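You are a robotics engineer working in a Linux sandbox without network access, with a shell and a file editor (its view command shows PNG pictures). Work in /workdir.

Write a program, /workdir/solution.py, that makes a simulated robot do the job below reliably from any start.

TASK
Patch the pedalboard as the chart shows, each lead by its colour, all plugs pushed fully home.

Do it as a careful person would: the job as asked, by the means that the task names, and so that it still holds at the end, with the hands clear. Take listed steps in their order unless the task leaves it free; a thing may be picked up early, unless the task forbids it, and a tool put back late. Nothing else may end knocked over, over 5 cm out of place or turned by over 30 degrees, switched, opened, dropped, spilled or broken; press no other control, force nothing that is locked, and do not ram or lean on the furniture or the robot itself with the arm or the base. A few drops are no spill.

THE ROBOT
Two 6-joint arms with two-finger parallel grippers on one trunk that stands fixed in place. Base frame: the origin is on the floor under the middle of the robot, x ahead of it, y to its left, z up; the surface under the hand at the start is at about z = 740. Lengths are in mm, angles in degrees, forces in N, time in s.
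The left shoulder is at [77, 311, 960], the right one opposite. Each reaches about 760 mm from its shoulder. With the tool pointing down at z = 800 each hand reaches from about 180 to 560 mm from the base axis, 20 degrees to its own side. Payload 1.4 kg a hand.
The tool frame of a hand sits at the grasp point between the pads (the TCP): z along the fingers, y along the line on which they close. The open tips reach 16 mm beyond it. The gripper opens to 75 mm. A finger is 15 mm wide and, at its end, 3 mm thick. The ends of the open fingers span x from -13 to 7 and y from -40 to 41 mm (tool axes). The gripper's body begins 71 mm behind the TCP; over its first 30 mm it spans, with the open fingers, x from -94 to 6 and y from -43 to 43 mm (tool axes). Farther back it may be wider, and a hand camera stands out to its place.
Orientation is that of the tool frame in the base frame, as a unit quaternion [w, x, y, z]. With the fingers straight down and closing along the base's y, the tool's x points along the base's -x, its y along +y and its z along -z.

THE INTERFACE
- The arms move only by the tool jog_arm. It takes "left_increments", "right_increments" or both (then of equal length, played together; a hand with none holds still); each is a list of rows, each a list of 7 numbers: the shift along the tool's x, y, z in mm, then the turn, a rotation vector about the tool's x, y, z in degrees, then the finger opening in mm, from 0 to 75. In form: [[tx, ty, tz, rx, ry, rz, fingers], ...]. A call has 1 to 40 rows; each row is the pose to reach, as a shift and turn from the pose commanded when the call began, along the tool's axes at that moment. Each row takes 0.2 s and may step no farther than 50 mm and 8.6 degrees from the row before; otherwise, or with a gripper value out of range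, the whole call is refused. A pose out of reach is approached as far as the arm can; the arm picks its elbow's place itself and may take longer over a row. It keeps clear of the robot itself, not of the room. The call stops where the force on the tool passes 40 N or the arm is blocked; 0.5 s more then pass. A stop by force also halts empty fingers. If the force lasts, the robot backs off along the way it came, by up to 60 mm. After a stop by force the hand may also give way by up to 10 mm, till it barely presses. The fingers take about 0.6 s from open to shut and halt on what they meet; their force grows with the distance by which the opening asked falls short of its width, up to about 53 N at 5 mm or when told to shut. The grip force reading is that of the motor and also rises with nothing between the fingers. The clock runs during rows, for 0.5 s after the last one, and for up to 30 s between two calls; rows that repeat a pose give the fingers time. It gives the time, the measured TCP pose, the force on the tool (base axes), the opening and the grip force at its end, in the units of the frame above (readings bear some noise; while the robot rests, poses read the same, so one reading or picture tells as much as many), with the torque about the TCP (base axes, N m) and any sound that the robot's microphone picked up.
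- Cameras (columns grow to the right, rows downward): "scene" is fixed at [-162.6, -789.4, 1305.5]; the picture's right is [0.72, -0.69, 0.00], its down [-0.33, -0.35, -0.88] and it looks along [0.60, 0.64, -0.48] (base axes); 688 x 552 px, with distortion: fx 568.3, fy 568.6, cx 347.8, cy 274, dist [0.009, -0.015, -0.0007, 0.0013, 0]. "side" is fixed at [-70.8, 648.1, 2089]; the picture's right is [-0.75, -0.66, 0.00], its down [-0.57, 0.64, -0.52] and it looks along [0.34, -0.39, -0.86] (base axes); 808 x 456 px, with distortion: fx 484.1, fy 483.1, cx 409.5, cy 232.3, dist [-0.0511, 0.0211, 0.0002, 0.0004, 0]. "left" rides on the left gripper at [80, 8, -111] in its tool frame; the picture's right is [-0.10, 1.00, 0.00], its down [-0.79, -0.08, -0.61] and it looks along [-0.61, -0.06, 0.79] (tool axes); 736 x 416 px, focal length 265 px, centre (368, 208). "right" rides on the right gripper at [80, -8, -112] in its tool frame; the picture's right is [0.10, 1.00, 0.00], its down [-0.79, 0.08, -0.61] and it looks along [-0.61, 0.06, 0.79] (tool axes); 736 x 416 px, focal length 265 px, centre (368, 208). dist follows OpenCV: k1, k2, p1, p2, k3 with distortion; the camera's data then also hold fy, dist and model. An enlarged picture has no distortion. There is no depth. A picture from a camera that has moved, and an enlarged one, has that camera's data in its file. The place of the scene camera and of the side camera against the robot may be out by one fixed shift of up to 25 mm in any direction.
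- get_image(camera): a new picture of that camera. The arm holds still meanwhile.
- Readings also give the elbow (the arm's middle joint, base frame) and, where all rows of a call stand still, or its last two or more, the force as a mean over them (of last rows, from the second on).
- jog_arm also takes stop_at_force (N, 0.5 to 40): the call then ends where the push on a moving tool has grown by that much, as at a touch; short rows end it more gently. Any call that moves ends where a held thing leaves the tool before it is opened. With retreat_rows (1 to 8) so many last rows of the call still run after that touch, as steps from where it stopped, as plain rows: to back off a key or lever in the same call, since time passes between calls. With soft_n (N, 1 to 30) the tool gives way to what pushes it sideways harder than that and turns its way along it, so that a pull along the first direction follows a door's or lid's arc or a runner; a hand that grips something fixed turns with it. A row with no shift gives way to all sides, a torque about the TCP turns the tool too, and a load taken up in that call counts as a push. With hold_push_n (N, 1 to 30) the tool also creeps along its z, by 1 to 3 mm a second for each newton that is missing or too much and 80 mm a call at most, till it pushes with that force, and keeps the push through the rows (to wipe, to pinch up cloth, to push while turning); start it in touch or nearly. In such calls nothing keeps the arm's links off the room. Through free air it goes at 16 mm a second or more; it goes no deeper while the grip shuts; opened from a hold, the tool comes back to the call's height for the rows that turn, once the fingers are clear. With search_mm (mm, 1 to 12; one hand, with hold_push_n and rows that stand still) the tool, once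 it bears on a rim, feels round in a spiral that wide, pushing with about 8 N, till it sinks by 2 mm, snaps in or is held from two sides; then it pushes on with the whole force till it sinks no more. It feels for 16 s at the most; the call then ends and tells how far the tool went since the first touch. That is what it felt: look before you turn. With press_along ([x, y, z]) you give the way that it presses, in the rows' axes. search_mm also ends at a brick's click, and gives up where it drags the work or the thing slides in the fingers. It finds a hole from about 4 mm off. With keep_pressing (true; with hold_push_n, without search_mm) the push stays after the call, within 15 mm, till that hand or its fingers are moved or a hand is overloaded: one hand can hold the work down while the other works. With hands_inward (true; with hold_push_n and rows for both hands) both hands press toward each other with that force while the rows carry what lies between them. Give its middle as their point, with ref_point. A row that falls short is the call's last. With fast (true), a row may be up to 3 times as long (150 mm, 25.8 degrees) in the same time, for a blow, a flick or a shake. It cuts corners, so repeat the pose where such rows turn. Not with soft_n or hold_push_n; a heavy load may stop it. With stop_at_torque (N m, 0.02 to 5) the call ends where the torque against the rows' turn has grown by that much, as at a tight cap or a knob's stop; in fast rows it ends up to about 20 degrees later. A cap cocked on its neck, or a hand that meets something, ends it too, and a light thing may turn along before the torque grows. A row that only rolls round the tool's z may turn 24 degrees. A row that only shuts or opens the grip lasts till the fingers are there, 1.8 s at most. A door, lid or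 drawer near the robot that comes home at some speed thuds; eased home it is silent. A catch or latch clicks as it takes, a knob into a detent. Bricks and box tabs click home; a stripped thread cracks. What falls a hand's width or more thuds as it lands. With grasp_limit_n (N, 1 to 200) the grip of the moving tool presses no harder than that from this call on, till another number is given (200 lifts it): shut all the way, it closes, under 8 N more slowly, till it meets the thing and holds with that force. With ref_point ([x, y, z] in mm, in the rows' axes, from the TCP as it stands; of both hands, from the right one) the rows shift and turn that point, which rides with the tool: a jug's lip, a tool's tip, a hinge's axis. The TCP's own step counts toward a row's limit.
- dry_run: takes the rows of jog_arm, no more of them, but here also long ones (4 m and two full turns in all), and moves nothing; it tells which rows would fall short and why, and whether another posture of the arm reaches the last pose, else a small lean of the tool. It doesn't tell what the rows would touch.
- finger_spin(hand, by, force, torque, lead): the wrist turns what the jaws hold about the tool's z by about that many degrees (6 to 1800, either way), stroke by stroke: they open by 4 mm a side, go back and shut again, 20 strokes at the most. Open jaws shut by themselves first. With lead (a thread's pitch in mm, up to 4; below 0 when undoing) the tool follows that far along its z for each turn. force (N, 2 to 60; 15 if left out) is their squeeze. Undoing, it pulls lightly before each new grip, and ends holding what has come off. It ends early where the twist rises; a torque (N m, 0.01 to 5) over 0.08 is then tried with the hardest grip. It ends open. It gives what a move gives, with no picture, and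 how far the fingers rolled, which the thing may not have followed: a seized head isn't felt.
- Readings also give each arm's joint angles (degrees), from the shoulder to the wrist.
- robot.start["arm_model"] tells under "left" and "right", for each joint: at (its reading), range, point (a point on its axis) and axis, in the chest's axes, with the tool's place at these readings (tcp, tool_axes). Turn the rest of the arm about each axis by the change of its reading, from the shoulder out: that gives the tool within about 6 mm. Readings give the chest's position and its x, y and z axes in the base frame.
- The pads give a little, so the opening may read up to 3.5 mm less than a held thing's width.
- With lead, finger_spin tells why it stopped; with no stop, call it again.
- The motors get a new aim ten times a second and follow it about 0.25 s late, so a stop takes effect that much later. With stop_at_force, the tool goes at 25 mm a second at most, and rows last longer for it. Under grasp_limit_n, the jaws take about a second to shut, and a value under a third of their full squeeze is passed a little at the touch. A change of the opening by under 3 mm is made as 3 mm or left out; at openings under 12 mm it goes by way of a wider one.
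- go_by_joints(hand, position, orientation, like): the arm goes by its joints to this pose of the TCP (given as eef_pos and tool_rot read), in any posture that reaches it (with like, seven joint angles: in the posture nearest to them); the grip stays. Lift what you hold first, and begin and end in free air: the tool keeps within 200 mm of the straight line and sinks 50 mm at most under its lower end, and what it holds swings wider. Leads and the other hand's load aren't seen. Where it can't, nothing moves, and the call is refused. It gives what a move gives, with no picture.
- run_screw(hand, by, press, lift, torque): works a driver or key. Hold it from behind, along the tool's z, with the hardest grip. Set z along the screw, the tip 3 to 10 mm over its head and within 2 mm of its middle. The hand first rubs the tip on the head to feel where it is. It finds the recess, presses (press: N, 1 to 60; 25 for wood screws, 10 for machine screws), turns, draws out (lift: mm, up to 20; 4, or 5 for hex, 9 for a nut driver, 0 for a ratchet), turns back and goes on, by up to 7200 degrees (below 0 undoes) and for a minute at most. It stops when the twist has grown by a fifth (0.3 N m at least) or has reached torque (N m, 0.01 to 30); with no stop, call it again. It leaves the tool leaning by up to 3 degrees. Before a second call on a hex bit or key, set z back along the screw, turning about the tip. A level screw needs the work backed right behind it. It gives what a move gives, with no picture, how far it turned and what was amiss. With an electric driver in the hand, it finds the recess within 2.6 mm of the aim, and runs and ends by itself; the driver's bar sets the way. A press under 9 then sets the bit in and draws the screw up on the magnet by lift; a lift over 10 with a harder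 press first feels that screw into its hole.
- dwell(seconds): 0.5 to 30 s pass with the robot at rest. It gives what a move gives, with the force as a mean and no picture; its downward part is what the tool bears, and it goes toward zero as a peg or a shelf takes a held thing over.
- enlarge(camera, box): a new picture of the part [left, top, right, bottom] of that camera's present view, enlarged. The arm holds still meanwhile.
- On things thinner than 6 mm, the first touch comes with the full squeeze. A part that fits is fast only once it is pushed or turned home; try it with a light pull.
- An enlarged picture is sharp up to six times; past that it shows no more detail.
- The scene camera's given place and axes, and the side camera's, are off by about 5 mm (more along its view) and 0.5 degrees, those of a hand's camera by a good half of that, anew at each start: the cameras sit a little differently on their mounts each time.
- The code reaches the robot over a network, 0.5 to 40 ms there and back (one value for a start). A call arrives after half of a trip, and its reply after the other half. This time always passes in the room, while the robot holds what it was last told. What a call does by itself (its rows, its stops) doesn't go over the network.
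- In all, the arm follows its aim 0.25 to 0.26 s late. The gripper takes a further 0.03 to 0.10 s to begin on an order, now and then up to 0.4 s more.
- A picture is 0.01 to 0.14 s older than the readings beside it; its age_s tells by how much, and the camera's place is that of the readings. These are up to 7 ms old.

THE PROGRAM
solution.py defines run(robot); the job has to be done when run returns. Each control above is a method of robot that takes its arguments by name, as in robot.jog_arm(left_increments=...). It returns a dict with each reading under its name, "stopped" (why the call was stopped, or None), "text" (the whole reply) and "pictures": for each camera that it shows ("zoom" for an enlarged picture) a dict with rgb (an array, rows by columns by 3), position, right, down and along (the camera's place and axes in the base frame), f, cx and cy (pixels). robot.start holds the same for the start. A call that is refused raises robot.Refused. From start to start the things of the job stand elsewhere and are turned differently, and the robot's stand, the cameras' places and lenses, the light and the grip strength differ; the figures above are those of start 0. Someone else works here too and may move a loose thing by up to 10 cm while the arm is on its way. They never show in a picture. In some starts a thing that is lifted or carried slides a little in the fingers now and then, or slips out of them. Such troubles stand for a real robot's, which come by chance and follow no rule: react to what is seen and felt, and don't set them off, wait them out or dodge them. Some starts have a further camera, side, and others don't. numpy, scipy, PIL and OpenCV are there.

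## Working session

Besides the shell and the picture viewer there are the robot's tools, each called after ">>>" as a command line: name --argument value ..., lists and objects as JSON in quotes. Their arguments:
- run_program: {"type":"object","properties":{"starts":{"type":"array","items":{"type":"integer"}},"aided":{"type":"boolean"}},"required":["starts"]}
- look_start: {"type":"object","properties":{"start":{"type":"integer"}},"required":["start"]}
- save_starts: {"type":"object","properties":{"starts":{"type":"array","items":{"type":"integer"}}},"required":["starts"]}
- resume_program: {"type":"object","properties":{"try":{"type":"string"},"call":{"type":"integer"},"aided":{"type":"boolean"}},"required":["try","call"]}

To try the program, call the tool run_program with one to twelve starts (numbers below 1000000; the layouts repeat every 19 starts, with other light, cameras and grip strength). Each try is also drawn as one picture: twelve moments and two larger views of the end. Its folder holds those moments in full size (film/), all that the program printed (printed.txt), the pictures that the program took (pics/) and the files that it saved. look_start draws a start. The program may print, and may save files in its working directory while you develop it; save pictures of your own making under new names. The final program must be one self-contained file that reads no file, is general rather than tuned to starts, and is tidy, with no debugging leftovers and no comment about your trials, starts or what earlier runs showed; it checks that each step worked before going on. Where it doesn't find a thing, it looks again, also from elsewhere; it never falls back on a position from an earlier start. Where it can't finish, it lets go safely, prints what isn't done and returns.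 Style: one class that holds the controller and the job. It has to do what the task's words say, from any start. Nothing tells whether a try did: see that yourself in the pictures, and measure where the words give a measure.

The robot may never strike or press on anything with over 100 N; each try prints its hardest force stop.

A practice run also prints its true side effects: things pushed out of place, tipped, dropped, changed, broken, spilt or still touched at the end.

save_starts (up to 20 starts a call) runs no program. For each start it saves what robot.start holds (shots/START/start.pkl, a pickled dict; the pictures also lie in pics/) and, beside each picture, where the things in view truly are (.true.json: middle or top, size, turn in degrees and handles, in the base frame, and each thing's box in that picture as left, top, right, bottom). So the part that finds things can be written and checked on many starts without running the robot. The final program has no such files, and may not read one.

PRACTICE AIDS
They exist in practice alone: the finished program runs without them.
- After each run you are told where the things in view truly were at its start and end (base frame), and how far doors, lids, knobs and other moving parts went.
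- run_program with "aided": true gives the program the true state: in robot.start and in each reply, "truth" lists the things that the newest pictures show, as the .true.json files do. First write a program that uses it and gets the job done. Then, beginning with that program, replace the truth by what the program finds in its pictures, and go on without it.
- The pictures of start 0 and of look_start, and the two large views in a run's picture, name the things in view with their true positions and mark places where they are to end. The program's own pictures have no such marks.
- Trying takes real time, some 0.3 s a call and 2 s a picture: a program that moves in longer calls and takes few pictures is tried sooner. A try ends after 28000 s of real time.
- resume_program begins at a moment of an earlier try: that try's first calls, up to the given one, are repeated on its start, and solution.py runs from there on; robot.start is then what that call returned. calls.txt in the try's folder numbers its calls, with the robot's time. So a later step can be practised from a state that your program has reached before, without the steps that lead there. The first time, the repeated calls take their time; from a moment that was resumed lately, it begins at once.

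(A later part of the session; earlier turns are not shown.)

View /workdir/runs/061_start168/film.png

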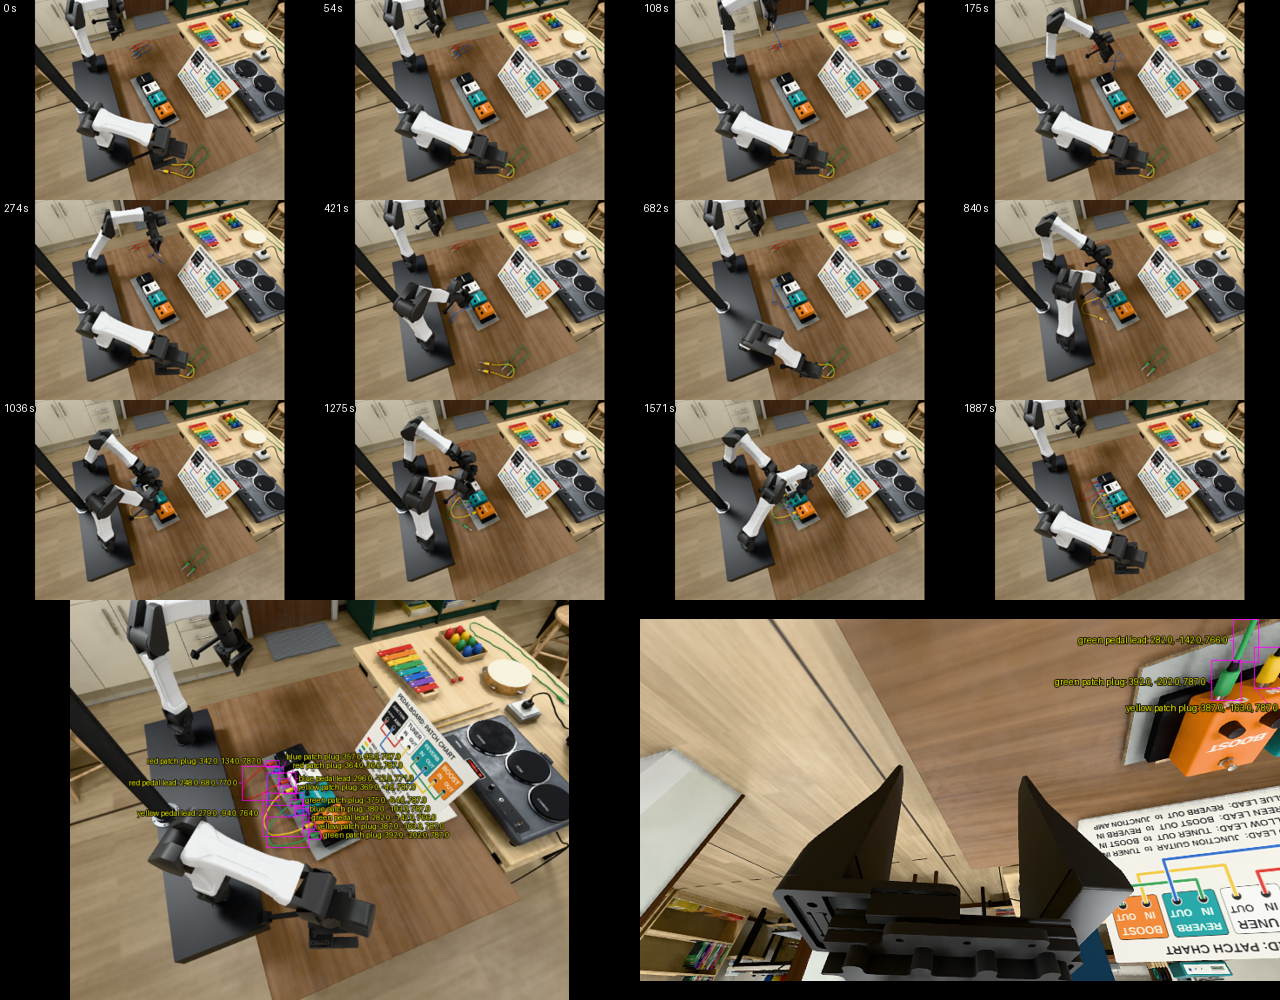

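```bash
cd /workdir && sed -n 596,940p src/f_job.py
```

```text
    # ------------------------------------------------------------ the jacks

    def before_jack(self, held, jack, gap, rise=0.0):
        """The tool's pose with the pin's tip that far in front of a jack."""
        return self.pose_holding(held, self.from_board(JACKS[jack] + [-gap - TIP, 0, rise]), self.inward())

    def plan_plugging(self, plugs, jacks):
        """Arms, plugs, leans and jacks for plugging in at once, the best first."""
        options = []
        for plug, arm, lean in product(plugs, self.arms.values(), (24, 18, 30, 37, 14)):
            if not (plug.free and self.can_grasp(arm, plug, 1, lean)):
                continue
            place, axes = self.grasp_pose(plug, 1, lean)
            held = Record(place=(plug.place - place) @ axes, way=plug.way @ axes, sense=1)
            others = [other.place for other in plugs if other is not plug]
            for jack in jacks:
                poses = [self.before_jack(held, jack, gap, rise) for gap, rise in ((20, 55), (12, 0), (-DEPTH - 12, 0))]
                if any(self.joints_for(arm, *pose, 2.5) is None for pose in poses):
                    continue
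                cost = (self.grasp_cost(arm, plug, 1, lean) + abs(lean - 25) / 8 + 3 * (lean < 16)
                        + max(np.linalg.norm((poses[1][0] - arm.points[0])[:2]), 400) / 60)
                cost += 4 * (SIDE[arm.hand] * JACKS[jack, 1] < -75)
                if others:
                    curl = np.sign(np.cross(plug.way, others[0] - plug.place)[2])
                    cost += 6 * (curl * (JACKS[sum(jacks) - jack, 1] - JACKS[jack, 1]) < 0)
                    boot = self.from_board([JACKS[jack, 0] + BOOT - COLLAR, JACKS[jack, 1], RADIUS])
                    away, way = np.linalg.norm(others[0] - boot), unit(others[0] - boot)
                    left = boot + min(away, 270) * way
                    cost += (40 * self.crowding(self.footprint(left, way, range(-40, 41, 10), (0, 20)), plug.colour)
                             + 3 * (not self.in_the_open(left, way)) - min(away, 330) / 40)
                options.append((cost, arm, plug, lean, jack))
        return cheapest(options)

    def tip_offset(self, arm, jack):
        """Where the pin's tip is, from the mouth of a jack, in the board's axes."""
        plug = self.held_plug(arm)
        return self.on_board(plug.place + TIP * plug.way) - JACKS[jack]

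    def bring(self, arm, jack):
        """Carries the held plug to a point above and before its jack, and sees how the board and the plug stand."""
        return (self.raise_plug(arm) and self.carry(arm, [self.before_jack(arm.held, jack, 25, 55)]) and self.resight_board(arm)
                and self.check_hold(arm, self.look_at(arm, self.held_plug(arm).place, 90)))

    def aim(self, arm, jack):
        """Brings the pin's tip to the mouth of a jack, looking at both on the way."""
        if self.tip_offset(arm, jack)[2] > 20 and not self.carry(arm, [self.before_jack(arm.held, jack, 20, 45)], 10):
            return False
        for gap, tolerance in ((12, 1.5), (4, 0.8), (4, 0.5), (4, 0.5)):
            tip, goal = arm.held.place + TIP * arm.held.way, self.before_jack(arm.held, jack, gap)
            if np.linalg.norm(self.tip_offset(arm, jack) + [gap, 0, 0]) > 6 and not self.carry(arm, [goal], 10):
                return False
            self.settle(arm, *goal, tolerance, self.inward(), tip)
            if not (self.holds(arm) and self.resight_board(arm)):
                return False
            view = self.look_at(arm, self.held_plug(arm).place + 25 * self.inward(), 110)
            if not self.check_hold(arm, view):
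                return False
            self.sight_board(arm, view)
            offset = self.tip_offset(arm, jack)
            self.trace("aim", gap=gap, off=offset, way=self.held_plug(arm).way @ self.board_frame()[1])
            if gap < 5 and np.linalg.norm(offset[1:]) < 0.9:
                break
        return np.linalg.norm(offset[1:]) < 3

    def push(self, arm, newtons):
        """Presses the held plug lightly along the jacks, wherever it has got to."""
        order = self.pressing(arm, arm.held.place, newtons * self.inward(), 1.5 * self.inward() * np.sign(newtons))
        return self.sweep((arm, self.shaken(arm, order, 1.2, 0.7)))

    def insert(self, arm, jack):
        """Slides the aimed plug in as far as the jack's catch; tells whether it is well inside."""
        for depth in (-1, 2, 6):
            goal = self.joints_for(arm, *self.before_jack(arm.held, jack, -depth), -2.0)
            if goal is None or not self.follow(arm, [goal], 8):
                return False
            self.trace("enter", off=self.tip_offset(arm, jack), jack=jack)
            if self.tip_offset(arm, jack)[0] < depth - 3.5:
                break
        for newtons in (3, 5, 7, 8, 9, 10, 11, 11):
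            self.push(arm, newtons)
            depth = self.tip_offset(arm, jack)[0] - FLEX * newtons
            self.trace("push", n=newtons, depth=depth, off=self.tip_offset(arm, jack))
            if not 3 < depth < DEPTH - CATCH - 3.5:
                break
        self.push(arm, 0)
        return self.tip_offset(arm, jack)[0] > 7 and np.linalg.norm(self.tip_offset(arm, jack)[1:]) < 5

    def plug_in(self, arm, jack):
        """Takes the held plug to a jack and pushes it in, or else puts it down again."""
        there = False
        for _ in range(4):
            there = self.holds(arm) and (there or self.bring(arm, jack)) and self.aim(arm, jack)
            if there and self.insert(arm, jack):
                self.plugged[jack] = CATCH
                self.snapped.discard(jack)
                return self.drive_home(arm, jack)
            if self.holds(arm) and np.linalg.norm(self.tip_offset(arm, jack)) < 20:
                self.carry(arm, [self.before_jack(arm.held, jack, 12)], 6)
        self.set_down(arm)
        self.find_board(arm)

    def inspect(self, arm, jack):
        """Looks at a jack from where the hand is, and notes how far its plug stands out; tells whether it saw the plug."""
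        view = self.look_at(arm, self.from_board(JACKS[jack] - [20, 0, 0]), 110)
        hidden = self.own_fingers(arm, view, 0.5)
        view = self.sight_board(arm, view) or self.in_board(arm, view)
        fit = max((fit_plug(view, plug_in_jack(jack, self.colour_for(jack), gap), [4, 1, 0.5, 2, 2], hidden)
                   for gap in (0, 4, 8, 11, 14, 18, 22)), key=lambda fit: fit.share)
        self.trace("inspect", jack=jack, gap=JACKS[jack, 0] - COLLAR - fit.place[0], share=fit.share, place=fit.place - JACKS[jack], way=fit.way, view=view, plug=fit)
        if fit.share > 0.35:
            self.plugged[jack] = JACKS[jack, 0] - COLLAR - fit.place[0]
        return fit.share > 0.35

    def check_jacks(self, jacks):
        """Looks at the jacks of one pedal from above, and from other sides for a plug that it misses."""
        y, missed, views = JACKS[jacks, 1].mean(), list(jacks), 0
        for x, aside, yaw, lean in ((-105, 0, 0, 12), (-90, 35, -20, 25), (-90, -35, 20, 25)):
            place = self.from_board([x, y + aside, 118])
            arm = self.take_turn(self.nearer_arm(place).hand)
            self.grip(arm, 75)
            if self.travel(arm, place, tool_axes(self.state[-1] + yaw, lean)) and self.resight_board(arm):
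                missed, views = [jack for jack in missed if not self.inspect(arm, jack)], views + 1
            if not set(missed) & set(self.plugged):
                return
        for jack in missed if views else ():
            self.plugged.pop(jack, None)

    # ------------------------------------------------------------ pushing home

    def is_home(self, jack):
        """Whether a plug looks flush with its jack, or nearly so and was heard to snap in."""
        return self.plugged.get(jack, DEPTH) < (3.0 if jack in self.snapped else 0.4)

    def can_press(self, arm, pose, point, force):
        """Whether the arm reaches a pose from above, and its joints have the room to press with a force there."""
        q = self.joints_for(arm, *pose, 1)
        if q is None or self.joints_for(arm, pose[0] + 45 * UP, pose[1], 1) is None:
            return False
        order = q + yield_of(arm, q, point, force)
        place, axes = forward(arm, order)
        return (min(*(order - arm.limits[:, 0]), *(arm.limits[:, 1] - order), order[2] - 15, off_stand(place + axes @ arm.eye) / 4) > 3
                and np.linalg.norm(place - pose[0]) < MOST_LEAD and abs(order[1] - q[1]) < 10)

    def other_arm(self, arm):
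        return next(other for other in self.arms.values() if other is not arm)

    def holds_for(self, arm, jack):
        """Poses, the best first, with the shut fingertips on a bare part of a pedal beside a jack, and the force to hold it with."""
        options = [(SIDE[arm.hand] * (y - JACKS[jack, 1]) / 10 - newtons + lean / 100 + abs(away) / 20, y, newtons, lean, away)
                   for y, newtons, lean, away in product(BARE_SPOTS, (24, 19, 14), (0, 10, 20, 30, 38), (0, 30))
                   if SIDE[arm.hand] * (y - JACKS[jack, 1]) > 95]
        for _, y, newtons, lean, away in sorted(options):
            spot = np.array([8, y, BOXES[0][1][2]])
            axes = tool_axes(self.bearing(arm, self.from_board(spot)) + SIDE[arm.hand] * away, lean)
            force = -newtons * (UP + 0.4 * self.inward())
            if self.can_press(arm, (self.from_board(spot) - axes @ FINGERTIPS, axes), FINGERTIPS, force):
                yield Record(spot=spot, axes=axes, force=force)

    def over_hold(self, hold, rise):
        return self.from_board(hold.spot) - hold.axes @ FINGERTIPS + rise * UP, hold.axes

    def can_assist(self, helper, hold, arm):
        """Whether a hand can get to a hold and press there while the other one pushes its plug, without the arms meeting."""
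        q = self.joints_for(helper, *self.over_hold(hold, 0))
        stages = [q + yield_of(helper, q, FINGERTIPS, force) for force in (0 * UP, hold.force * UP, hold.force)]
        pushes = [arm.order] + self.firm_push(arm, *SHOVES[-1])
        pairs = [(stage, push) for stage in stages for push in pushes]
        if not self.rehearse((helper, [stages[0] - [0, 25, 0, 0, 0, 0]] + [stage for stage, _ in pairs]),
                             (arm, [arm.order] + [push for _, push in pairs])):
            return False
        return self.route(helper, *self.over_hold(hold, 45)) is not None

    def hold_board(self, helper, arm, jack):
        """Sets a hand's fingertips on a pedal; returns the force with which they can keep the board from sliding, or None."""
        hold = next((hold for hold in self.holds_for(helper, jack) if self.can_assist(helper, hold, arm)), None)
        if hold is None or not self.travel(helper, *self.over_hold(hold, 45)):
            return None
        self.grip(helper, 0)
        self.sight_board(helper, self.look(helper))
        self.trace("holding", hand=helper.hand, spot=hold.spot, yaw=yaw_of(hold.axes), slope=slope_of(hold.axes[:, 2]), force=hold.force)
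        if not self.pass_through(helper, [self.over_hold(hold, rise) for rise in (22, 1)], 7):
            return None
        touch = self.shaken(helper, self.pressing(helper, FINGERTIPS, -5 * UP, -2 * UP), 1.0)
        return hold.force if self.sweep((helper, touch), pace=15) else None

    def drive_home(self, arm, jack):
        """Pushes the held plug past the jack's catch while the other hand holds the board, lets go and looks."""
        helper, home = self.other_arm(arm), self.before_jack(arm.held, jack, -DEPTH)
        if self.hand_fits(arm, *home, 20) and self.can_press(arm, home, arm.held.place, 23 * self.inward()):
            force = self.hold_board(helper, arm, jack)
            if force is not None:
                self.shove(arm, helper, jack, force)
                self.sweep((helper, self.shaken(helper, helper.q, 1.0)))
                self.move(helper, self.pose(helper)[0] + 45 * UP, pace=12)
        self.release(arm, 27)
        self.doubt_board(3)
        if not (self.resight_board(arm) and self.inspect(arm, jack)):
            self.check_jacks([jack])

    def firm_push(self, arm, newtons, extra):
        """Orders that push the held plug along the jacks, with a shake that works it through the joints' friction."""
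        way = self.inward()
        firm = self.pressing(arm, arm.held.place, newtons * way, way)
        firm[3] += extra * np.sign(firm[3] - arm.q[3])
        return [firm, *(firm + arm.friction * SHAKE * [1, 1, 1, 0.5, 0.5, 0.5]), firm]

    def shove(self, arm, helper, jack, hold):
        """Gives ever firmer pushes, eased off each time, until the plug snaps in or the board gives way."""
        self.push(arm, 8)
        for newtons, extra in SHOVES:
            light, push = self.pressing(arm, arm.held.place, 8 * self.inward(), self.inward()), self.firm_push(arm, newtons, extra)
            rest, down, back = (self.pressing(helper, FINGERTIPS, force) for force in (-6 * UP, hold * UP, hold))
            self.sweep((arm, [light] + push + [light]), (helper, [down] + [back] * len(push) + [rest]))
            self.trace("shove", n=newtons + extra, heard=self.heard, off=self.tip_offset(arm, jack), jack=jack, helper=self.on_board(self.pose(helper)[0]))
            if "snap" in self.heard:
                self.snapped.add(jack)
            if "snap" in self.heard or self.tip_offset(arm, jack)[0] - 8 * FLEX > DEPTH + 3:
                break
        self.push(arm, 0)

    def pushing_pose(self, arm, jack):
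        """A pose in which the arm can take hold of the plug in a jack and push hard, or None; a flat hand pushes hardest."""
        place = self.from_board(plug_in_jack(jack, None, self.plugged[jack] + 3).place)
        for lean in (52, 46, 40, 34, 28, 22) if self.setbacks[jack] > 1 else (40, 46, 34, 28, 22):
            axes = tool_axes(self.state[-1], lean)
            poses = [(place + step * self.inward() - axes @ [0, 0, 8], axes) for step in (0, self.plugged[jack])]
            if all(self.can_press(arm, pose, np.array([0, 0, 8]), 24 * self.inward()) for pose in poses):
                return poses[0]
        return None

    def push_home(self, jack):
        """Takes hold again of a plug that is not home, and pushes it."""
        self.setbacks[jack] += 1
        arms = [arm for arm in self.arms.values() if self.pushing_pose(arm, jack) and any(self.holds_for(self.other_arm(arm), jack))]
        if not arms:
            return
        arms.sort(key=lambda arm: -SIDE[arm.hand] * JACKS[jack, 1])
        arm = self.take_turn(arms[(self.setbacks[jack] - 1) % len(arms)].hand)
        self.grip(arm, 27)
        for rise, tolerance in ((45, 9), (16, 1.2), (0, 0.8)):
            pose = self.pushing_pose(arm, jack)
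            if pose is None or not (self.travel if rise > 20 else self.move)(arm, pose[0] + rise * UP, pose[1]):
                return
            self.settle(arm, pose[0] + rise * UP, pose[1], tolerance, self.inward())
            if rise and not self.resight_board(arm) or rise > 20 and self.inspect(arm, jack) and self.is_home(jack):
                return
        self.grip(arm, 0)
        place, axes = self.pose(arm)
        barrel = self.from_board(plug_in_jack(jack, None, self.plugged[jack]).place)
        arm.held = Record(colour=self.colour_for(jack), place=(barrel - place) @ axes * [1, 0, 1], way=self.inward() @ axes, sense=1)
        if self.holds(arm):
            self.drive_home(arm, jack)
        else:
            self.release(arm, 27)
            self.check_jacks([jack])

    # ------------------------------------------------------------ the job

    def patch(self, colour, waiting):
        """Plugs in both ends of a lead; a waiting lead that lies on top of it goes first."""
        for _ in range(16):
            proud = [jack for jack in self.chart[colour] if jack in self.plugged and not self.is_home(jack) and self.setbacks[jack] < 3]
            if proud:
                self.push_home(proud[0])
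                continue
            jacks = self.open_jacks(colour)
            if not jacks:
                return
            plugs, over = self.locate(colour, len(jacks))
            first = [other for other in waiting if other in over]
            if first:
                waiting.remove(first[0])
                self.patch(first[0], waiting)
            elif not (self.advance(plugs, jacks, choosy=True) or self.tug(colour, plugs) or self.advance(plugs, jacks, choosy=False)):
                return

    def advance(self, plugs, jacks, choosy):
        """Plugs one of these plugs in, or lays it ready for that; tells whether there was a way to try.

        A choosy try leaves alone a plug that has been reached for in vain: once if it is covered, else four times.
        A lead is laid anew first if its plugs were missed twice where they lie, or if both pins face away from the board,
        as its free end would then swing to the robot's stand.
        """
        misses = [self.tried_near(plug.colour, plug.place) for plug in plugs]
        for plug, count in zip(plugs, misses):
            plug.free = not choosy or count < (1 if plug.covered else 4)
        averted = len(plugs) == 2 and (plugs[0].way + plugs[1].way) @ self.inward() < -0.2 and self.setbacks[plugs[0].colour] < 4
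        steps = (self.restage, self.take_to_jack) if averted or min(misses, default=0) > 1 else (self.take_to_jack, self.restage)
        return any(step(plugs, jacks) for step in steps)

    def take_to_jack(self, plugs, jacks):
        """Picks up one of a lead's loose plugs and plugs it in; tells whether there was a way to try."""
        for arm, plug, lean, jack in self.plan_plugging(plugs, jacks):
            if self.can_get_to(arm, *self.grasp_pose(plug, 1, lean)):
                self.trace("plan", hand=arm.hand, colour=plug.colour, lean=lean, jack=jack)
                if self.pick(arm, plug, 1, lean):
                    beyond = 2 * JACKS[sum(self.chart[plug.colour]) - jack, 1] - JACKS[jack, 1]
                    self.lying[plug.colour][:] = 0
                    self.last_seen[plug.colour] = [self.from_board([-170, beyond, 0]), plug.place]
                    for other in plugs:
                        if other is not plug:
                            self.trail_lead(arm, jack, other)
                    self.plug_in(arm, jack)
                return True
        return False

    def undone(self):
        return [jack for jack in range(len(JACKS)) if not self.is_home(jack)]

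    def work(self):
        """Does the job; returns what is left undone."""
        if not any(self.find_board(self.take_turn(hand)) for hand in HANDS):
            return ["no lead is patched, as the pedalboard was not found"]
        for hand in HANDS:
            self.calibrate(self.take_turn(hand))
        if not self.read_chart():
            return ["no lead is patched, as the chart could not be read"]
        for _ in range(3):
            waiting = sorted(self.chart, key=lambda colour: -np.ptp(JACKS[list(self.chart[colour]), 1]))
            while waiting:
                self.patch(waiting.pop(0), waiting)
            for jack in range(0, len(JACKS), 2):
                self.check_jacks([jack, jack + 1])
            if not self.undone():
                break
            for jack in self.undone():
                self.setbacks[jack] = 0
        return [f"the {self.colour_for(jack)} plug is not {'home in' if jack in self.plugged else 'in'} {JACK_NAMES[jack]}"
                for jack in self.undone()]

    def run(self):
        missing = self.work()
        for arm in self.arms.values():
            self.park(arm)
        print("Not done: " + "; ".join(missing) + "." if missing else "All four leads are patched and their plugs are home.")

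    def trace(self, tag, **data):
        pass
```

```bash
cd /workdir && awk '$2>1700' runs/061_start168/calls.txt | awk '{k=$4; if(k==p){n++} else {if(p!="")printf "%s:%s(%s)x%d  ",c,p,t,n; p=k;n=1;c=$1;t=$2}} END{print c,p,t,n}' | fold -w 220; cat dev/dbg.py; cat tmp/r2.py; cat dev/build.sh; cat tmp/full.py
```

```text
2091:jog_arm(1700.9)x1  2092:dry_run(1701.0)x2  2094:jog_arm(1705.3)x1  2095:get_image(1705.3)x1  2096:enlarge(1705.5)x1  2097:dry_run(1705.8)x2  2099:jog_arm(1707.5)x1  2100:get_image(1707.5)x1  2101:dry_run(1707.6)x2  
2103:jog_arm(1709.1)x1  2104:dry_run(1709.1)x1  2105:jog_arm(1710.5)x2  2107:dry_run(1711.8)x11  2118:jog_arm(1717.2)x2  2120:get_image(1718.5)x1  2121:dry_run(1718.7)x2  2123:jog_arm(1722.0)x1  2124:dry_run(1722.0)x1  2
125:jog_arm(1724.7)x1  2126:dry_run(1724.8)x1  2127:jog_arm(1728.1)x1  2128:dry_run(1728.1)x1  2129:jog_arm(1732.0)x1  2130:dry_run(1732.0)x1  2131:jog_arm(1735.9)x1  2132:dry_run(1736.0)x1  2133:jog_arm(1739.9)x1  2134:
dry_run(1739.9)x1  2135:jog_arm(1744.0)x1  2136:dry_run(1744.0)x1  2137:jog_arm(1748.2)x1  2138:dry_run(1748.2)x1  2139:jog_arm(1752.3)x1  2140:dry_run(1752.3)x1  2141:jog_arm(1756.5)x1  2142:dry_run(1756.5)x1  2143:jog_
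arm(1759.0)x1  2144:go_by_joints(1759.8)x2  2146:dry_run(1760.5)x1  2147:jog_arm(1763.2)x1  2148:go_by_joints(1763.9)x2  2150:dry_run(1764.6)x1  2151:jog_arm(1767.7)x1  2152:dry_run(1767.8)x1  2153:jog_arm(1770.1)x1  215
4:dry_run(1770.1)x2  2156:jog_arm(1772.6)x2  2158:dry_run(1773.9)x2  2160:jog_arm(1776.5)x1  2161:get_image(1776.5)x1  2162:enlarge(1776.6)x1  2163:dry_run(1777.0)x2  2165:jog_arm(1782.2)x1  2166:dry_run(1782.2)x2  2168:
jog_arm(1783.9)x1  2169:get_image(1783.9)x1  2170:enlarge(1784.0)x1  2171:dry_run(1784.4)x3  2174:jog_arm(1786.1)x1  2175:get_image(1786.2)x1  2176:enlarge(1786.2)x1  2177:dry_run(1786.6)x1  2178:jog_arm(1787.9)x1  2179:
dry_run(1787.9)x2  2181:jog_arm(1790.4)x1  2182:get_image(1790.5)x1  2183:enlarge(1790.5)x2  2185:dry_run(1791.1)x2  2187:jog_arm(1793.5)x1  2188:get_image(1793.5)x1  2189:enlarge(1793.5)x2  2191:dry_run(1794.1)x2  2193:
jog_arm(1799.2)x2  2195:dry_run(1800.8)x2  2197:jog_arm(1805.1)x1  2198:get_image(1805.1)x1  2199:enlarge(1805.2)x2  2201:dry_run(1805.7)x2  2203:jog_arm(1808.2)x1  2204:get_image(1808.3)x1  2205:enlarge(1808.3)x2  2207:
dry_run(1808.9)x2  2209:jog_arm(1812.8)x2  2211:dry_run(1814.3)x2  2213:jog_arm(1818.7)x1  2214:get_image(1818.7)x1  2215:enlarge(1818.8)x1  2216:dry_run(1819.2)x3  2219:jog_arm(1821.0)x1  2220:get_image(1821.0)x1  2221:
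enlarge(1821.1)x1  2222:dry_run(1821.5)x4  2226:jog_arm(1823.3)x1  2227:get_image(1823.3)x1  2228:enlarge(1823.4)x1  2229:dry_run(1823.7)x2  2231:jog_arm(1825.3)x1  2232:dry_run(1825.3)x2  2234:jog_arm(1827.6)x1  2235:ge
t_image(1827.6)x1  2236:enlarge(1827.7)x2  2238:dry_run(1828.4)x2  2240:jog_arm(1830.7)x1  2241:get_image(1830.7)x1  2242:enlarge(1830.8)x2  2244:dry_run(1831.4)x2  2246:jog_arm(1836.5)x1  2247:dry_run(1836.5)x2  2249:jo
g_arm(1840.8)x1  2250:get_image(1840.9)x1  2251:enlarge(1841.0)x2  2253:dry_run(1841.4)x2  2255:jog_arm(1843.9)x1  2256:get_image(1843.9)x1  2257:enlarge(1844.0)x2  2259:dry_run(1844.5)x2  2261:jog_arm(1848.2)x2  2263:dr
y_run(1849.8)x2  2265:jog_arm(1854.1)x1  2266:get_image(1854.2)x1  2267:enlarge(1854.2)x1  2268:dry_run(1854.5)x3  2271:jog_arm(1856.3)x1  2272:get_image(1856.3)x1  2273:enlarge(1856.4)x1  2274:dry_run(1856.7)x2  2276:jo
g_arm(1858.5)x1  2277:get_image(1858.5)x1  2278:dry_run(1858.6)x3  2281:jog_arm(1860.5)x1  2282:get_image(1860.6)x1  2283:enlarge(1860.6)x1  2284:dry_run(1861.0)x1  2285:jog_arm(1862.6)x1  2286:dry_run(1862.6)x2  2288:jo
g_arm(1865.1)x1  2289:get_image(1865.1)x1  2290:enlarge(1865.2)x2  2292:dry_run(1865.8)x2  2294:jog_arm(1868.1)x1  2295:get_image(1868.1)x1  2296:enlarge(1868.2)x2  2298:dry_run(1868.8)x2  2300:jog_arm(1873.7)x1  2301:dr
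y_run(1873.8)x2  2303:jog_arm(1878.1)x1  2304:get_image(1878.1)x1  2305:enlarge(1878.2)x2  2307:dry_run(1878.5)x2  2309:jog_arm(1881.1)x1  2310:get_image(1881.1)x1  2311:enlarge(1881.2)x2  2313:dry_run(1881.7)x2  2315:jo
g_arm(1883.4)x1  2316:dry_run(1883.4)x2  2318 jog_arm 1887.1 1
import pickle, time, glob, os
class Debug(Patcher):
    def __init__(s,robot):
        s.tr=[]; s.moves=[]; s.out=open('log.txt','w'); s.truth=robot.start.get('truth'); s.calls=0
        super().__init__(s.proxy(robot))
    def say(s,*a):
        with np.printoptions(precision=2,suppress=True,linewidth=220): print(f'[{s.calls}]',*a,file=s.out,flush=True)
    def trace(s,tag,**d):
        d2={k:(Record(**{a:b for a,b in vars(v).items() if a!='rgb'}) if isinstance(v,Record) else v) for k,v in d.items()}
        s.tr.append(dict(tag=tag,call=s.calls,t=s.reading['t'],truth=s.truth,state=s.state.copy(),arms={h:dict(q=a.q.copy(),order=a.order.copy(),play=a.play.copy(),friction=a.friction.copy(),eye=a.eye.copy(),gaze=a.gaze.copy(),w=s.width(a),pose=s.pose(a)) for h,a in s.arms.items()},**d2))
        with np.printoptions(precision=2,suppress=True,linewidth=220):
            s.say(tag,' '.join(f'{k}={round(float(v),2) if isinstance(v,(float,np.floating)) else v}' for k,v in d.items() if not isinstance(v,Record) and not k.startswith('_')))
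        if tag in ('inspect','aim'): s.say('   TRUE',s.true_gap(d.get('jack',getattr(s,'jack',0))))
    def plug_in(s,arm,jack): s.jack=jack; s.snap('plug_in',hand=arm.hand,jack=jack); return super().plug_in(arm,jack)
    def true_gap(s,jack):
        T=s.truth or []
        b=[t for t in T if t['name']=='pedalboard']
        if not b: return None
        b=b[0]; R=turn([0,0,b['yaw']+90]); out=[]
        for t in T:
            if 'patch plug' in t['name']:
                l=(np.array(t['centre'])-[b['centre'][0],b['centre'][1],740])@R-JACKS[jack]
                if np.linalg.norm(l)<70 and abs(l[1])<15: out.append((l.round(1),t.get('tilt'),t.get('yaw')))
        return b['centre'],b['yaw'],out
    def look(s,arm,*a,**k):
        v=super().look(arm,*a,**k); s.trace('look',hand=arm.hand,view=v); return v
    def send(s,*tracks):
        ok=super().send(*tracks)
        for arm,orders in tracks:
            s.moves.append(dict(hand=arm.hand,call=s.calls,order=np.array(orders[-1]),q=arm.q.copy(),F=s.force(arm),M=np.array(s.reading[arm.hand+'_torque']),ok=ok,t=s.reading['t'],pose=s.pose(arm),w=s.width(arm),text=s.reading['text']))
        odd=[l for l in s.reading['text'].split('\n') if not l.startswith(('left_','right_','chest','t:','left joints','right joints','stops so','stopped in'))]
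        if odd: s.say('NOTE',odd)
        return ok
    def push_home(s,jack): s.jack=jack; s.snap('push_home',jack=jack); return super().push_home(jack)
    def locate(s,colour,count): s.snap('locate',colour=colour); return super().locate(colour,count)
    def snap(s,tag='',**extra):
        d={k:v for k,v in vars(s).items() if k not in ('robot','out','tr','moves')}
        def strip(o):
            if isinstance(o,Record):
                if hasattr(o,'view'): o.view=None
                for v in vars(o).values(): strip(v)
        for a in s.arms.values(): strip(a)
        d['reading']={k:v for k,v in d['reading'].items() if k!='pictures'}
        d['extra']=extra
        pickle.dump(d,open(f'snap_{s.calls}.pkl','wb')); s.say('SNAP',tag,{k:v for k,v in extra.items() if not isinstance(v,Record)})
    @classmethod
    def resume(cls,robot,run,call):
        s=cls.__new__(cls); vars(s).update(pickle.load(open(f'/workdir/runs/{run}/snap_{call}.pkl','rb')))
        s.tr=[]; s.moves=[]; s.out=open('log.txt','w'); s.robot=s.proxy(robot); return s
    def proxy(s,robot):
        class Proxy:
            start=robot.start; Refused=robot.Refused
            def __getattr__(p,name):
                def f(**k):
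                    s.calls+=1
                    if s.calls>getattr(s,'cap',1e9): raise RuntimeError('call cap')
                    r=getattr(robot,name)(**k)
                    if r.get('truth') is not None: s.truth=r['truth']
                    return r
                return f
        return Proxy()
    def save(s): pickle.dump(s.moves,open('moves.pkl','wb')); s.save2()
    def save2(s): pickle.dump(s.tr,open('trace.pkl','wb'))
    def drive_home(s,arm,jack): s.jack=jack; s.snap('drive_home',hand=arm.hand,jack=jack); return super().drive_home(arm,jack)
    def force(s,arm): return np.array(s.reading[arm.hand+'_contact_force'])
    @classmethod
    def adopt(cls,robot,start,plugged):
        class R:
            Refused=robot.Refused
            def __getattr__(p,n): return getattr(robot,n)
        r=R(); r.start=pickle.load(open(f'/workdir/shots/{start}/start.pkl','rb'))
        s=cls(r); s.note(s.robot.dwell(seconds=.5))
        for a in s.arms.values(): s.relax(a); a.opening=float(np.clip(s.width(a),0,75))
        s.chart={'red':(0,2),'yellow':(3,6),'green':(4,7),'blue':(1,5)}
        any(s.find_board(s.take_turn(h)) for h in HANDS)
        s.plugged={j:-.4 for j in plugged}; s.snapped=set(plugged)
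        for h in HANDS: s.calibrate(s.take_turn(h))
        return s
def run(robot):
    d=Debug.adopt(robot,105,[0,2,5]); d.cap=700
    d.last_seen['blue']=[d.from_board([-130,-30,0])]
    try: d.patch('blue',[])
    finally: d.save()
#!/bin/bash
# build.sh [experiment file]
cd /workdir
cat src/*.py > dev/sol.py
if [ -n "$1" ]; then cat dev/sol.py dev/dbg.py "$1" > solution.py; else cp dev/sol.py solution.py; fi
python3 -m py_compile solution.py
def run(robot):
    d=Debug(robot); d.cap=4000
    try: d.run()
    finally: d.save()
```

>>> save_starts --starts '[168,162]'

```text
shots/168: start.pkl, pics/000_scene.true.json, pics/000_right.true.json, pics/000_left.true.json, pics/000_side.true.json
shots/162: start.pkl, pics/000_scene.true.json, pics/000_right.true.json, pics/000_left.true.json, pics/000_side.true.json
```

```bash
cd /workdir && python3 tmp/sheet.py 061_start168 1660 1800 12 all | cut -c1-600; cat src/d_const.py | cut -c1-170; sed -n 1,260p src/e_class.py
```

```text
281 281
22 [(2054, 1662), (2055, 1662), (2064, 1668), (2065, 1668), (2086, 1693), (2087, 1693), (2095, 1705), (2096, 1705), (2100, 1707), (2120, 1718), (2161, 1776), (2162, 1776), (2169, 1783), (2170, 1784), (2175, 1786), (2176, 1786), (2182, 1790), (2183, 1790), (2184, 1790), (2188, 1793), (2189, 1793), (2190, 1793)]


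# ---------------------------------------------------------------- the robot and the room

DRIFT = 0.35  # degrees by which a joint's offset wanders with the posture
STIFFNESS = np.radians([80, 80, 80, 11, 10, 10])  # N m per degree
STRETCH_LAG = np.array([0, 0.010, 0.017, 0, 0, 0])  # degrees more that a joint lags for each mm of reach past 400
FLEX = 0.4  # mm per N by which the tool bends back unseen by the readings
MOST_LEAD = 205  # mm by which an order may lead the tool before the robot takes the arm as blocked
# Ever firmer pushes: N, and the degrees by which the wrist's softest joint leads on top of that.
SHOVES = [(18, 3), (19, 4), (20, 5), (21, 6), (22, 7), (23, 8), (23, 9), (23, 10), (24, 10)]
SHAKE = np.array([[1, 1, -1, 1, 1, 1], [-1, 1, 1, -1, 1, -1], [-1, -1, 1, -1, -1, -1], [1, -1, -1, 1, -1, 1]])
FINGERTIPS = np.array([3.0, 0, 16])
FINGER = np.array([[7, 0, 16], [7, 3, 16], [-2, 0, 16], [-2, 3, 16], [7, 0, -60], [7, 22, -60], [7, 8, -12],
                   [-74, 0, -60], [-74, 36, -60], [7, 25, -45.0]])
FINGER_EDGES = [((6.5, 14.06, -28), (6.5, 7.3, -12), 1, 6), ((6.5, 7.3, -12), (6.5, 2.5, 15), 1, 12),
                ((-28.36, 0, -14), (-5.8, 0, 16), -1, 12)]
PALM = np.array([[x, y, z] for x in (8, -43, -94) for y in range(-66, 67, 22) for z in (-61, -110.0)])
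# Points on one finger's surface, from the pad's plane outward.
FINGER_SKIN = np.array([(x, side * thick, z) for z, thick in ((16, 3), (10, 4), (2, 6), (-12, 8), (-28, 16), (-45, 25), (-60, 36))
                        for x in np.linspace(7, -2 - 0.95 * (16 - z), 7) for side in (0, 1)])
# What stands on the board, in its frame: least x and y, greatest x and y, top.
BLOCKS = [(-54, -189, 54, 189, 75), (-44, -185, 45, 185, 92), (-56, -215, 56, 215, 29), (-100, -240, 70, 240, 9)]
FAR = 630  # the chart leans back from somewhere behind this x
# The part of the table on which leads are mapped.
CELL, CORNER = 2.5, np.array([160.0, -760.0])
GROUND = np.stack(np.broadcast_arrays(*np.ix_(np.arange(160, 780, CELL), np.arange(-760, 760, CELL)), TABLE + 4), -1)


def rows_for(arm, orders):
    """The rows of one call that take the tool from the arm's present order through these."""
    place, axes = forward(arm, arm.order)
    poses = (forward(arm, order) for order in orders)
    return [[float(v) for v in np.r_[(there - place) @ axes, turn_of(axes.T @ there_axes), arm.opening]] for there, there_axes in poses]


def row_count(arm, start, stop, pace):
    (a, a_axes), (b, b_axes) = forward(arm, start), forward(arm, stop)
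    return int(max(np.linalg.norm(b - a) / pace, np.linalg.norm(turn_of(a_axes.T @ b_axes)) / min(7.5, pace / 2))) + 1


def yield_of(arm, q, point, force):
    """The angles by which the joints give way when a point of the tool presses with a force."""
    _, axes, jac = forward(arm, q, True)
    return (np.degrees(jac[:3]).T @ force + jac[3:].T @ np.cross(axes @ point, force)) / 1000 / STIFFNESS


def off_stand(eye):
    """How far a hand's camera is outside the space that it must leave round the robot's stand."""
    return max(eye[0] - 191, eye[2] - 866, abs(eye[1]) - 478)


def finger_outline(opening):
    """Points on the fingers' edges as the hand's camera sees them: place, tangent and outward direction."""
    rows = []
    for side, (start, stop, outward, count) in product((-1, 1), FINGER_EDGES):
        start, stop = (np.array([start, stop]) + [0, opening / 2, 0]) * [1, side, 1]
        rows += [np.r_[start + s * (stop - start), unit(stop - start), 0, side * outward, 0] for s in np.linspace(0.12, 0.88, count)]
    return np.hsplit(np.array(rows), 3)


def view_of(picture):
    axes = Rotation.from_matrix(np.array([picture[name] for name in ("right", "down", "along")]).T).as_matrix()
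    return Record(rgb=picture["rgb"].astype(np.float32), place=np.array(picture["position"], float), axes=axes,
                  f=picture["f"], centre=np.array([picture["cx"], picture["cy"]]) - 0.5)


class Patcher:
    """The controller of both arms, and the job."""

    def __init__(self, robot):
        self.robot = robot
        self.reading = dict(robot.start)
        self.arms = {hand: self.describe_arm(hand, 18 * n) for n, hand in enumerate(HANDS)}
        # One filter holds, for each arm, the joints' offsets, their drift with posture and their play,
        # and then the board's x, y, z and yaw.
        self.state = np.r_[np.tile(np.r_[np.zeros(12), np.full(6, 0.13)], 2), 0, 0, TABLE, 0]
        spread = np.r_[1.2, 1.5, 1.5, 3, 2.5, 3, np.full(6, DRIFT), np.full(6, 0.08)]
        self.covariance = np.diag(np.r_[spread, spread, 25, 25, 1, 5] ** 2)
        # The two jacks of each colour, how far the plug stands out of each jack that has one, and the jacks heard to snap.
        self.chart, self.plugged, self.snapped = {}, {}, set()
        self.lying = {colour: np.zeros(GROUND.shape[:2], np.float32) for colour in TINTS}
        self.last_seen, self.reached_for = {}, {colour: [] for colour in TINTS}
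        self.setbacks, self.heard = Counter(), ""

    # ------------------------------------------------------------ readings and the true pose

    def describe_arm(self, hand, slot):
        start = self.robot.start
        model, frame = start["arm_model"][hand], np.array(start["chest axes"]).T
        chest = start[hand + "_eef_pos"] - frame @ model["tcp"]
        arm = Record(hand=hand, slot=slot, zero=np.array(model["at"])[JOINTS], limits=np.array(model["range"])[JOINTS],
                     points=np.array(model["point"])[JOINTS] @ frame.T + chest,
                     axes=unit(np.array(model["axis"])[JOINTS] @ frame.T), tcp=frame @ model["tcp"] + chest,
                     tool=Rotation.from_matrix(frame @ np.array(model["tool_axes"]).T).as_matrix())
        crossing = arm.points[5] + arm.axes[5] * (arm.axes[5] @ (arm.points[4] - arm.points[5]))
        arm.wrist = arm.tool.T @ (arm.tcp - crossing)
        arm.q, arm.order, arm.play = arm.zero.copy(), arm.zero.copy(), np.zeros(6)
        arm.opening = float(np.clip(start[hand + "_gripper_width"], 0, 75))
        arm.friction = np.array([0.4, 1.1, 1.0, 1.8, 1.4, 1.4])
        arm.doubt = np.array([np.diag([0.3 * f, 0.4 * f]) ** 2 for f in arm.friction])
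        picture = start["pictures"].get(hand) or self.robot.get_image(camera=hand)["pictures"][hand]
        view = view_of(picture)
        arm.eye, arm.gaze = arm.tool.T @ (view.place - arm.tcp), arm.tool.T @ view.axes
        arm.held, arm.parked = None, False
        arm.lens = Record(f=view.f, centre=view.centre, size=np.array(view.rgb.shape[1::-1]))
        return arm

    def note(self, reply):
        """Takes in the readings of a reply."""
        self.reading.update(reply)
        for hand, arm in self.arms.items():
            q = np.array(self.reading[hand + "_joint angles"])[JOINTS]
            place, _, jac = forward(arm, q, True)
            miss = self.reading[hand + "_eef_pos"] - place
            q = q + np.linalg.solve(jac[:3].T @ jac[:3] + 9 * np.eye(6), jac[:3].T @ miss)
            travel = np.where(np.abs(q - arm.q) > 0.12, q - arm.q, 0)
            arm.play = np.clip(arm.play + travel / 0.25, -1, 1)
            keep = np.exp(-np.abs(travel) / 60 - np.abs(travel).sum() / 400)
            drift = np.arange(6, 12) + arm.slot
            self.state[drift] *= keep
            self.covariance[drift] *= keep[:, None]
            self.covariance[:, drift] *= keep
            self.covariance[drift, drift] += (1 - keep ** 2) * DRIFT ** 2
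            arm.q = q
        return reply

    def joint_error(self, arm, state=None, play=None):
        offset, drift, slack = (self.state if state is None else state)[arm.slot:arm.slot + 18].reshape(3, 6)
        return offset + drift - slack * (arm.play if play is None else play)

    def pose(self, arm, state=None):
        """The best estimate of where the tool truly is."""
        return forward(arm, arm.q + self.joint_error(arm, state))

    def board_frame(self, state=None):
        x, y, z, yaw = (self.state if state is None else state)[-4:]
        return np.array([x, y, z]), turn([0, 0, yaw])

    def colour_for(self, jack):
        return next(colour for colour, jacks in self.chart.items() if jack in jacks)

    def width(self, arm):
        return self.reading[arm.hand + "_gripper_width"]

    # ------------------------------------------------------------ looking

    def in_tool(self, arm, view=None):
        """A view of this hand's camera, in the tool's frame."""
        return placed(view or arm.lens, arm.eye, arm.gaze)

    def in_world(self, arm, view=None, state=None):
        place, axes = self.pose(arm, state)
        return placed(view or arm.lens, place + axes @ arm.eye, axes @ arm.gaze)

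    def in_board(self, arm, view=None, state=None):
        origin, axes = self.board_frame(state)
        view = self.in_world(arm, view, state)
        return placed(view, (view.place - origin) @ axes, axes.T @ view.axes)

    def look(self, arm, middle=None, zoom=1.0):
        """A new picture of the hand's camera, whole or enlarged about a pixel."""
        if middle is None:
            picture = self.robot.get_image(camera=arm.hand)["pictures"][arm.hand]
        else:
            half = arm.lens.size / zoom / 2
            middle = np.clip(middle, half, arm.lens.size - half)
            box = [int(round(edge)) for edge in np.r_[middle - half, middle + half]]
            picture = self.robot.enlarge(camera=arm.hand, box=box)["pictures"]["zoom"]
        return self.in_world(arm, view_of(picture))

    def look_at(self, arm, place, span):
        """An enlarged picture that shows about span mm from top to bottom round a place."""
        camera = self.in_world(arm)
        zoom = arm.lens.size[1] * ((place - camera.place) @ camera.axes[:, 2]) / camera.f / span
        return self.look(arm, project(camera, place), np.clip(zoom, 1.2, 6))

    def own_fingers(self, arm, view, margin=2.5):
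        """Mask of what the gripper hides in a view of its camera."""
        view, half = self.in_tool(arm, view), self.width(arm) / 2
        mask = np.zeros(view.rgb.shape[:2], np.uint8)
        for solid in [(FINGER + [0, half, 0]) * [1, side, 1] for side in (-1, 1)] + [PALM]:
            cv2.fillConvexPoly(mask, cv2.convexHull(np.round(project(view, solid)).astype(np.int32)), 1)
        size = 2 * int(margin * view.f / 140) + 1
        return cv2.dilate(mask, np.ones((size, size), np.uint8))

    def centre_camera(self, arm):
        """Finds the camera's true place on its mount from the outline of the open fingers; tells whether it did."""
        points, tangents, outward = finger_outline(self.width(arm))
        view = self.in_tool(arm, self.look(arm, project(self.in_tool(arm), points).mean(0), 2.8))
        shift, share = max((fit_outline(view, lambda x: (points - x, tangents, outward), (-0.75, -0.55, -0.35), [4, 4, 4],
                                        view.axes @ [right, down, 0]) for right, down in product((-4, 0, 4), repeat=2)),
                           key=lambda fit: fit[1])
        self.trace("centre", shift=shift, share=share)
        if share > 0.6:
            arm.eye = arm.eye + shift
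        return share > 0.6

    def hidden_board(self, arm, view):
        """Mask of what the gripper, the plugs and the cables hide of the board."""
        mask, maps = self.own_fingers(arm, view), colour_maps(view)
        if arm.held:
            cover_plug(mask, self.in_tool(arm, view), arm.held)
        for jack, gap in self.plugged.items():
            cover_plug(mask, self.in_board(arm, view), plug_in_jack(jack, self.colour_for(jack), gap), COLLAR + gap)
        leads = (sum(maps[colour] for colour in TINTS) > 0.5).astype(np.uint8)
        return mask | cv2.dilate(cv2.erode(leads, np.ones((3, 3), np.uint8)), np.ones((9, 9), np.uint8))

    def sight_board(self, arm, view):
        """Fits the board in a view and improves the filter with it.

        Returns the view in the board's frame, or None where the board was not recognised.
        """
        seen = self.in_board(arm, view)
        pivot = np.array([-40, np.clip(seen.place[1], -150, 150), 45])
        change = np.zeros((6, len(self.state)))
        for n in np.r_[arm.slot:arm.slot + 18, -4:0]:
            other = self.in_board(arm, view, self.state + 0.01 * np.eye(len(self.state))[n])
            spin = other.axes @ seen.axes.T
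            change[:, n] = np.r_[turn_of(spin), other.place - pivot - spin @ (seen.place - pivot)] / 0.01
        before = change @ self.covariance @ change.T + np.diag(np.repeat([0.08, 0.2], 3) ** 2)
        step, after, agree, sought = fit_board(seen, pivot, before, self.hidden_board(arm, view))
        self.trace("board", view=nudged(seen, step, pivot), step=step, agree=agree, sought=sought, sd=np.sqrt(np.diag(after)))
        if agree < max(25, 0.33 * sought):
            return None
        gain = self.covariance @ change.T @ np.linalg.inv(before)
        self.state = self.state + gain @ step
        self.covariance = self.covariance - gain @ (before - after) @ gain.T
        return nudged(seen, step, pivot)

    def spot_board(self, arm, view):
        """Finds the board in a view as if it had never been seen; tells whether it did."""
        guess, score = guess_board(view, self.own_fingers(arm, view))
        self.trace("guess", guess=guess, score=score)
        before = self.state.copy()
        self.state[[-4, -3, -1]] = guess
        self.doubt_board(20)
        if score > 0.3 and self.sight_board(arm, view):
            return True
        self.state = before
        return False

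    def resight_board(self, arm):
        """Finds the board in a new picture, even if it has slid; tells whether it did."""
        view = self.look(arm)
        for shift in (0.5, 5, 15):
            self.doubt_board(shift)
            if self.sight_board(arm, view):
                return True
        return self.spot_board(arm, view)

    def doubt_board(self, shift):
        """Allows for the board having slid by about that many mm."""
        self.covariance[-4:, -4:] += np.diag([shift, shift, 0, shift / 4]) ** 2

    # ------------------------------------------------------------ moving

    def rehearse(self, *tracks):
        """Whether the robot could play these joint orders without falling short or meeting itself."""
        count = len(tracks[0][1])
        picks = np.linspace(count - 1, 0, min(count, 40)).round().astype(int)[::-1]
        try:
            reply = self.robot.dry_run(**{arm.hand + "_increments": rows_for(arm, np.array(orders)[picks]) for arm, orders in tracks})
        except self.robot.Refused as refusal:
            self.trace("refused", text=str(refusal))
            return False
        if "fall short" in reply["text"]:
            self.trace("rehearsal", text=__import__("re").sub(r"(, \d+)+", "..", reply["text"])[:200], count=count)
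        return "fall short" not in reply["text"]

    def send(self, *tracks):
        """Plays, for each arm, a list of joint orders as rows; tells whether they all ran."""
        done, self.heard = 0, ""
        while done < len(tracks[0][1]):
            calls = np.array([rows_for(arm, orders[done:done + 40]) for arm, orders in tracks])
            count = max(1, np.cumprod(np.linalg.norm(calls[..., 3:6], axis=2).max(0) < 120).sum())
            try:
                reply = self.robot.jog_arm(**{arm.hand + "_increments": rows[:count].tolist() for (arm, _), rows in zip(tracks, calls)})
            except self.robot.Refused as refusal:
                self.trace("refused", text=str(refusal))
                return False
            self.note(reply)
            self.heard += "".join(line for line in reply["text"].splitlines() if line.startswith("heard"))
            done += count
            for arm, orders in tracks:
                arm.parked, arm.order = False, np.array(orders[done - 1])
            if reply["stopped"] or "out of reach" in reply["text"]:
                self.trace("stop", text=reply["stopped"] or reply["text"][reply["text"].index("out of reach"):][:200])
                for arm, _ in tracks:
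                    self.relax(arm)
                return False
        return True

    def go_by_joints(self, arm, q):
        """Gives the arm an order that does not depend on the one before; tells whether it was taken."""
        place, axes = forward(arm, q)
        try:
            self.note(self.robot.go_by_joints(hand=arm.hand, position=place.tolist(), like=np.insert(q, 2, 0).tolist(),
                                              orientation=np.roll(Rotation.from_matrix(axes).as_quat(), 1).tolist()))
        except self.robot.Refused as refusal:
            self.trace("refused", text=str(refusal))
            return False
        arm.parked, arm.order = False, q
        return True

    def relax(self, arm):
        """Sets the order to where the arm has got to, so that it stops pressing."""
        if not self.go_by_joints(arm, arm.q):
            arm.order = arm.q
            arm.doubt[:, 0, 0] += (2 * arm.friction) ** 2

    def sweep(self, *tracks, pace=45.0):
        """Like send, with as many rows between the orders as the pace needs and time to come to rest, and rehearsed first."""
        keys = [[arm.order] + list(orders) + [orders[-1]] * 3 for arm, orders in tracks]
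        counts = np.max([[row_count(arm, a, b, pace) for a, b in zip(orders, orders[1:])]
                         for (arm, _), orders in zip(tracks, keys)], 0)
        tracks = [(arm, np.vstack([np.linspace(a, b, count + 1)[1:] for a, b, count in zip(orders, orders[1:], counts)]))
                  for (arm, _), orders in zip(tracks, keys)]
        return self.rehearse(*tracks) and self.send(*tracks)

    @staticmethod
    def orders_for(arm, path):
        """Orders that lead these joint readings by the joints' friction."""
        lead, orders = np.clip((arm.order - arm.q) / arm.friction, -1, 1), []
        for last, q in zip([arm.q] + path, path):
            lead = np.where(np.abs(q - last) > 0.06, np.sign(q - last), 0.7 * lead)
```

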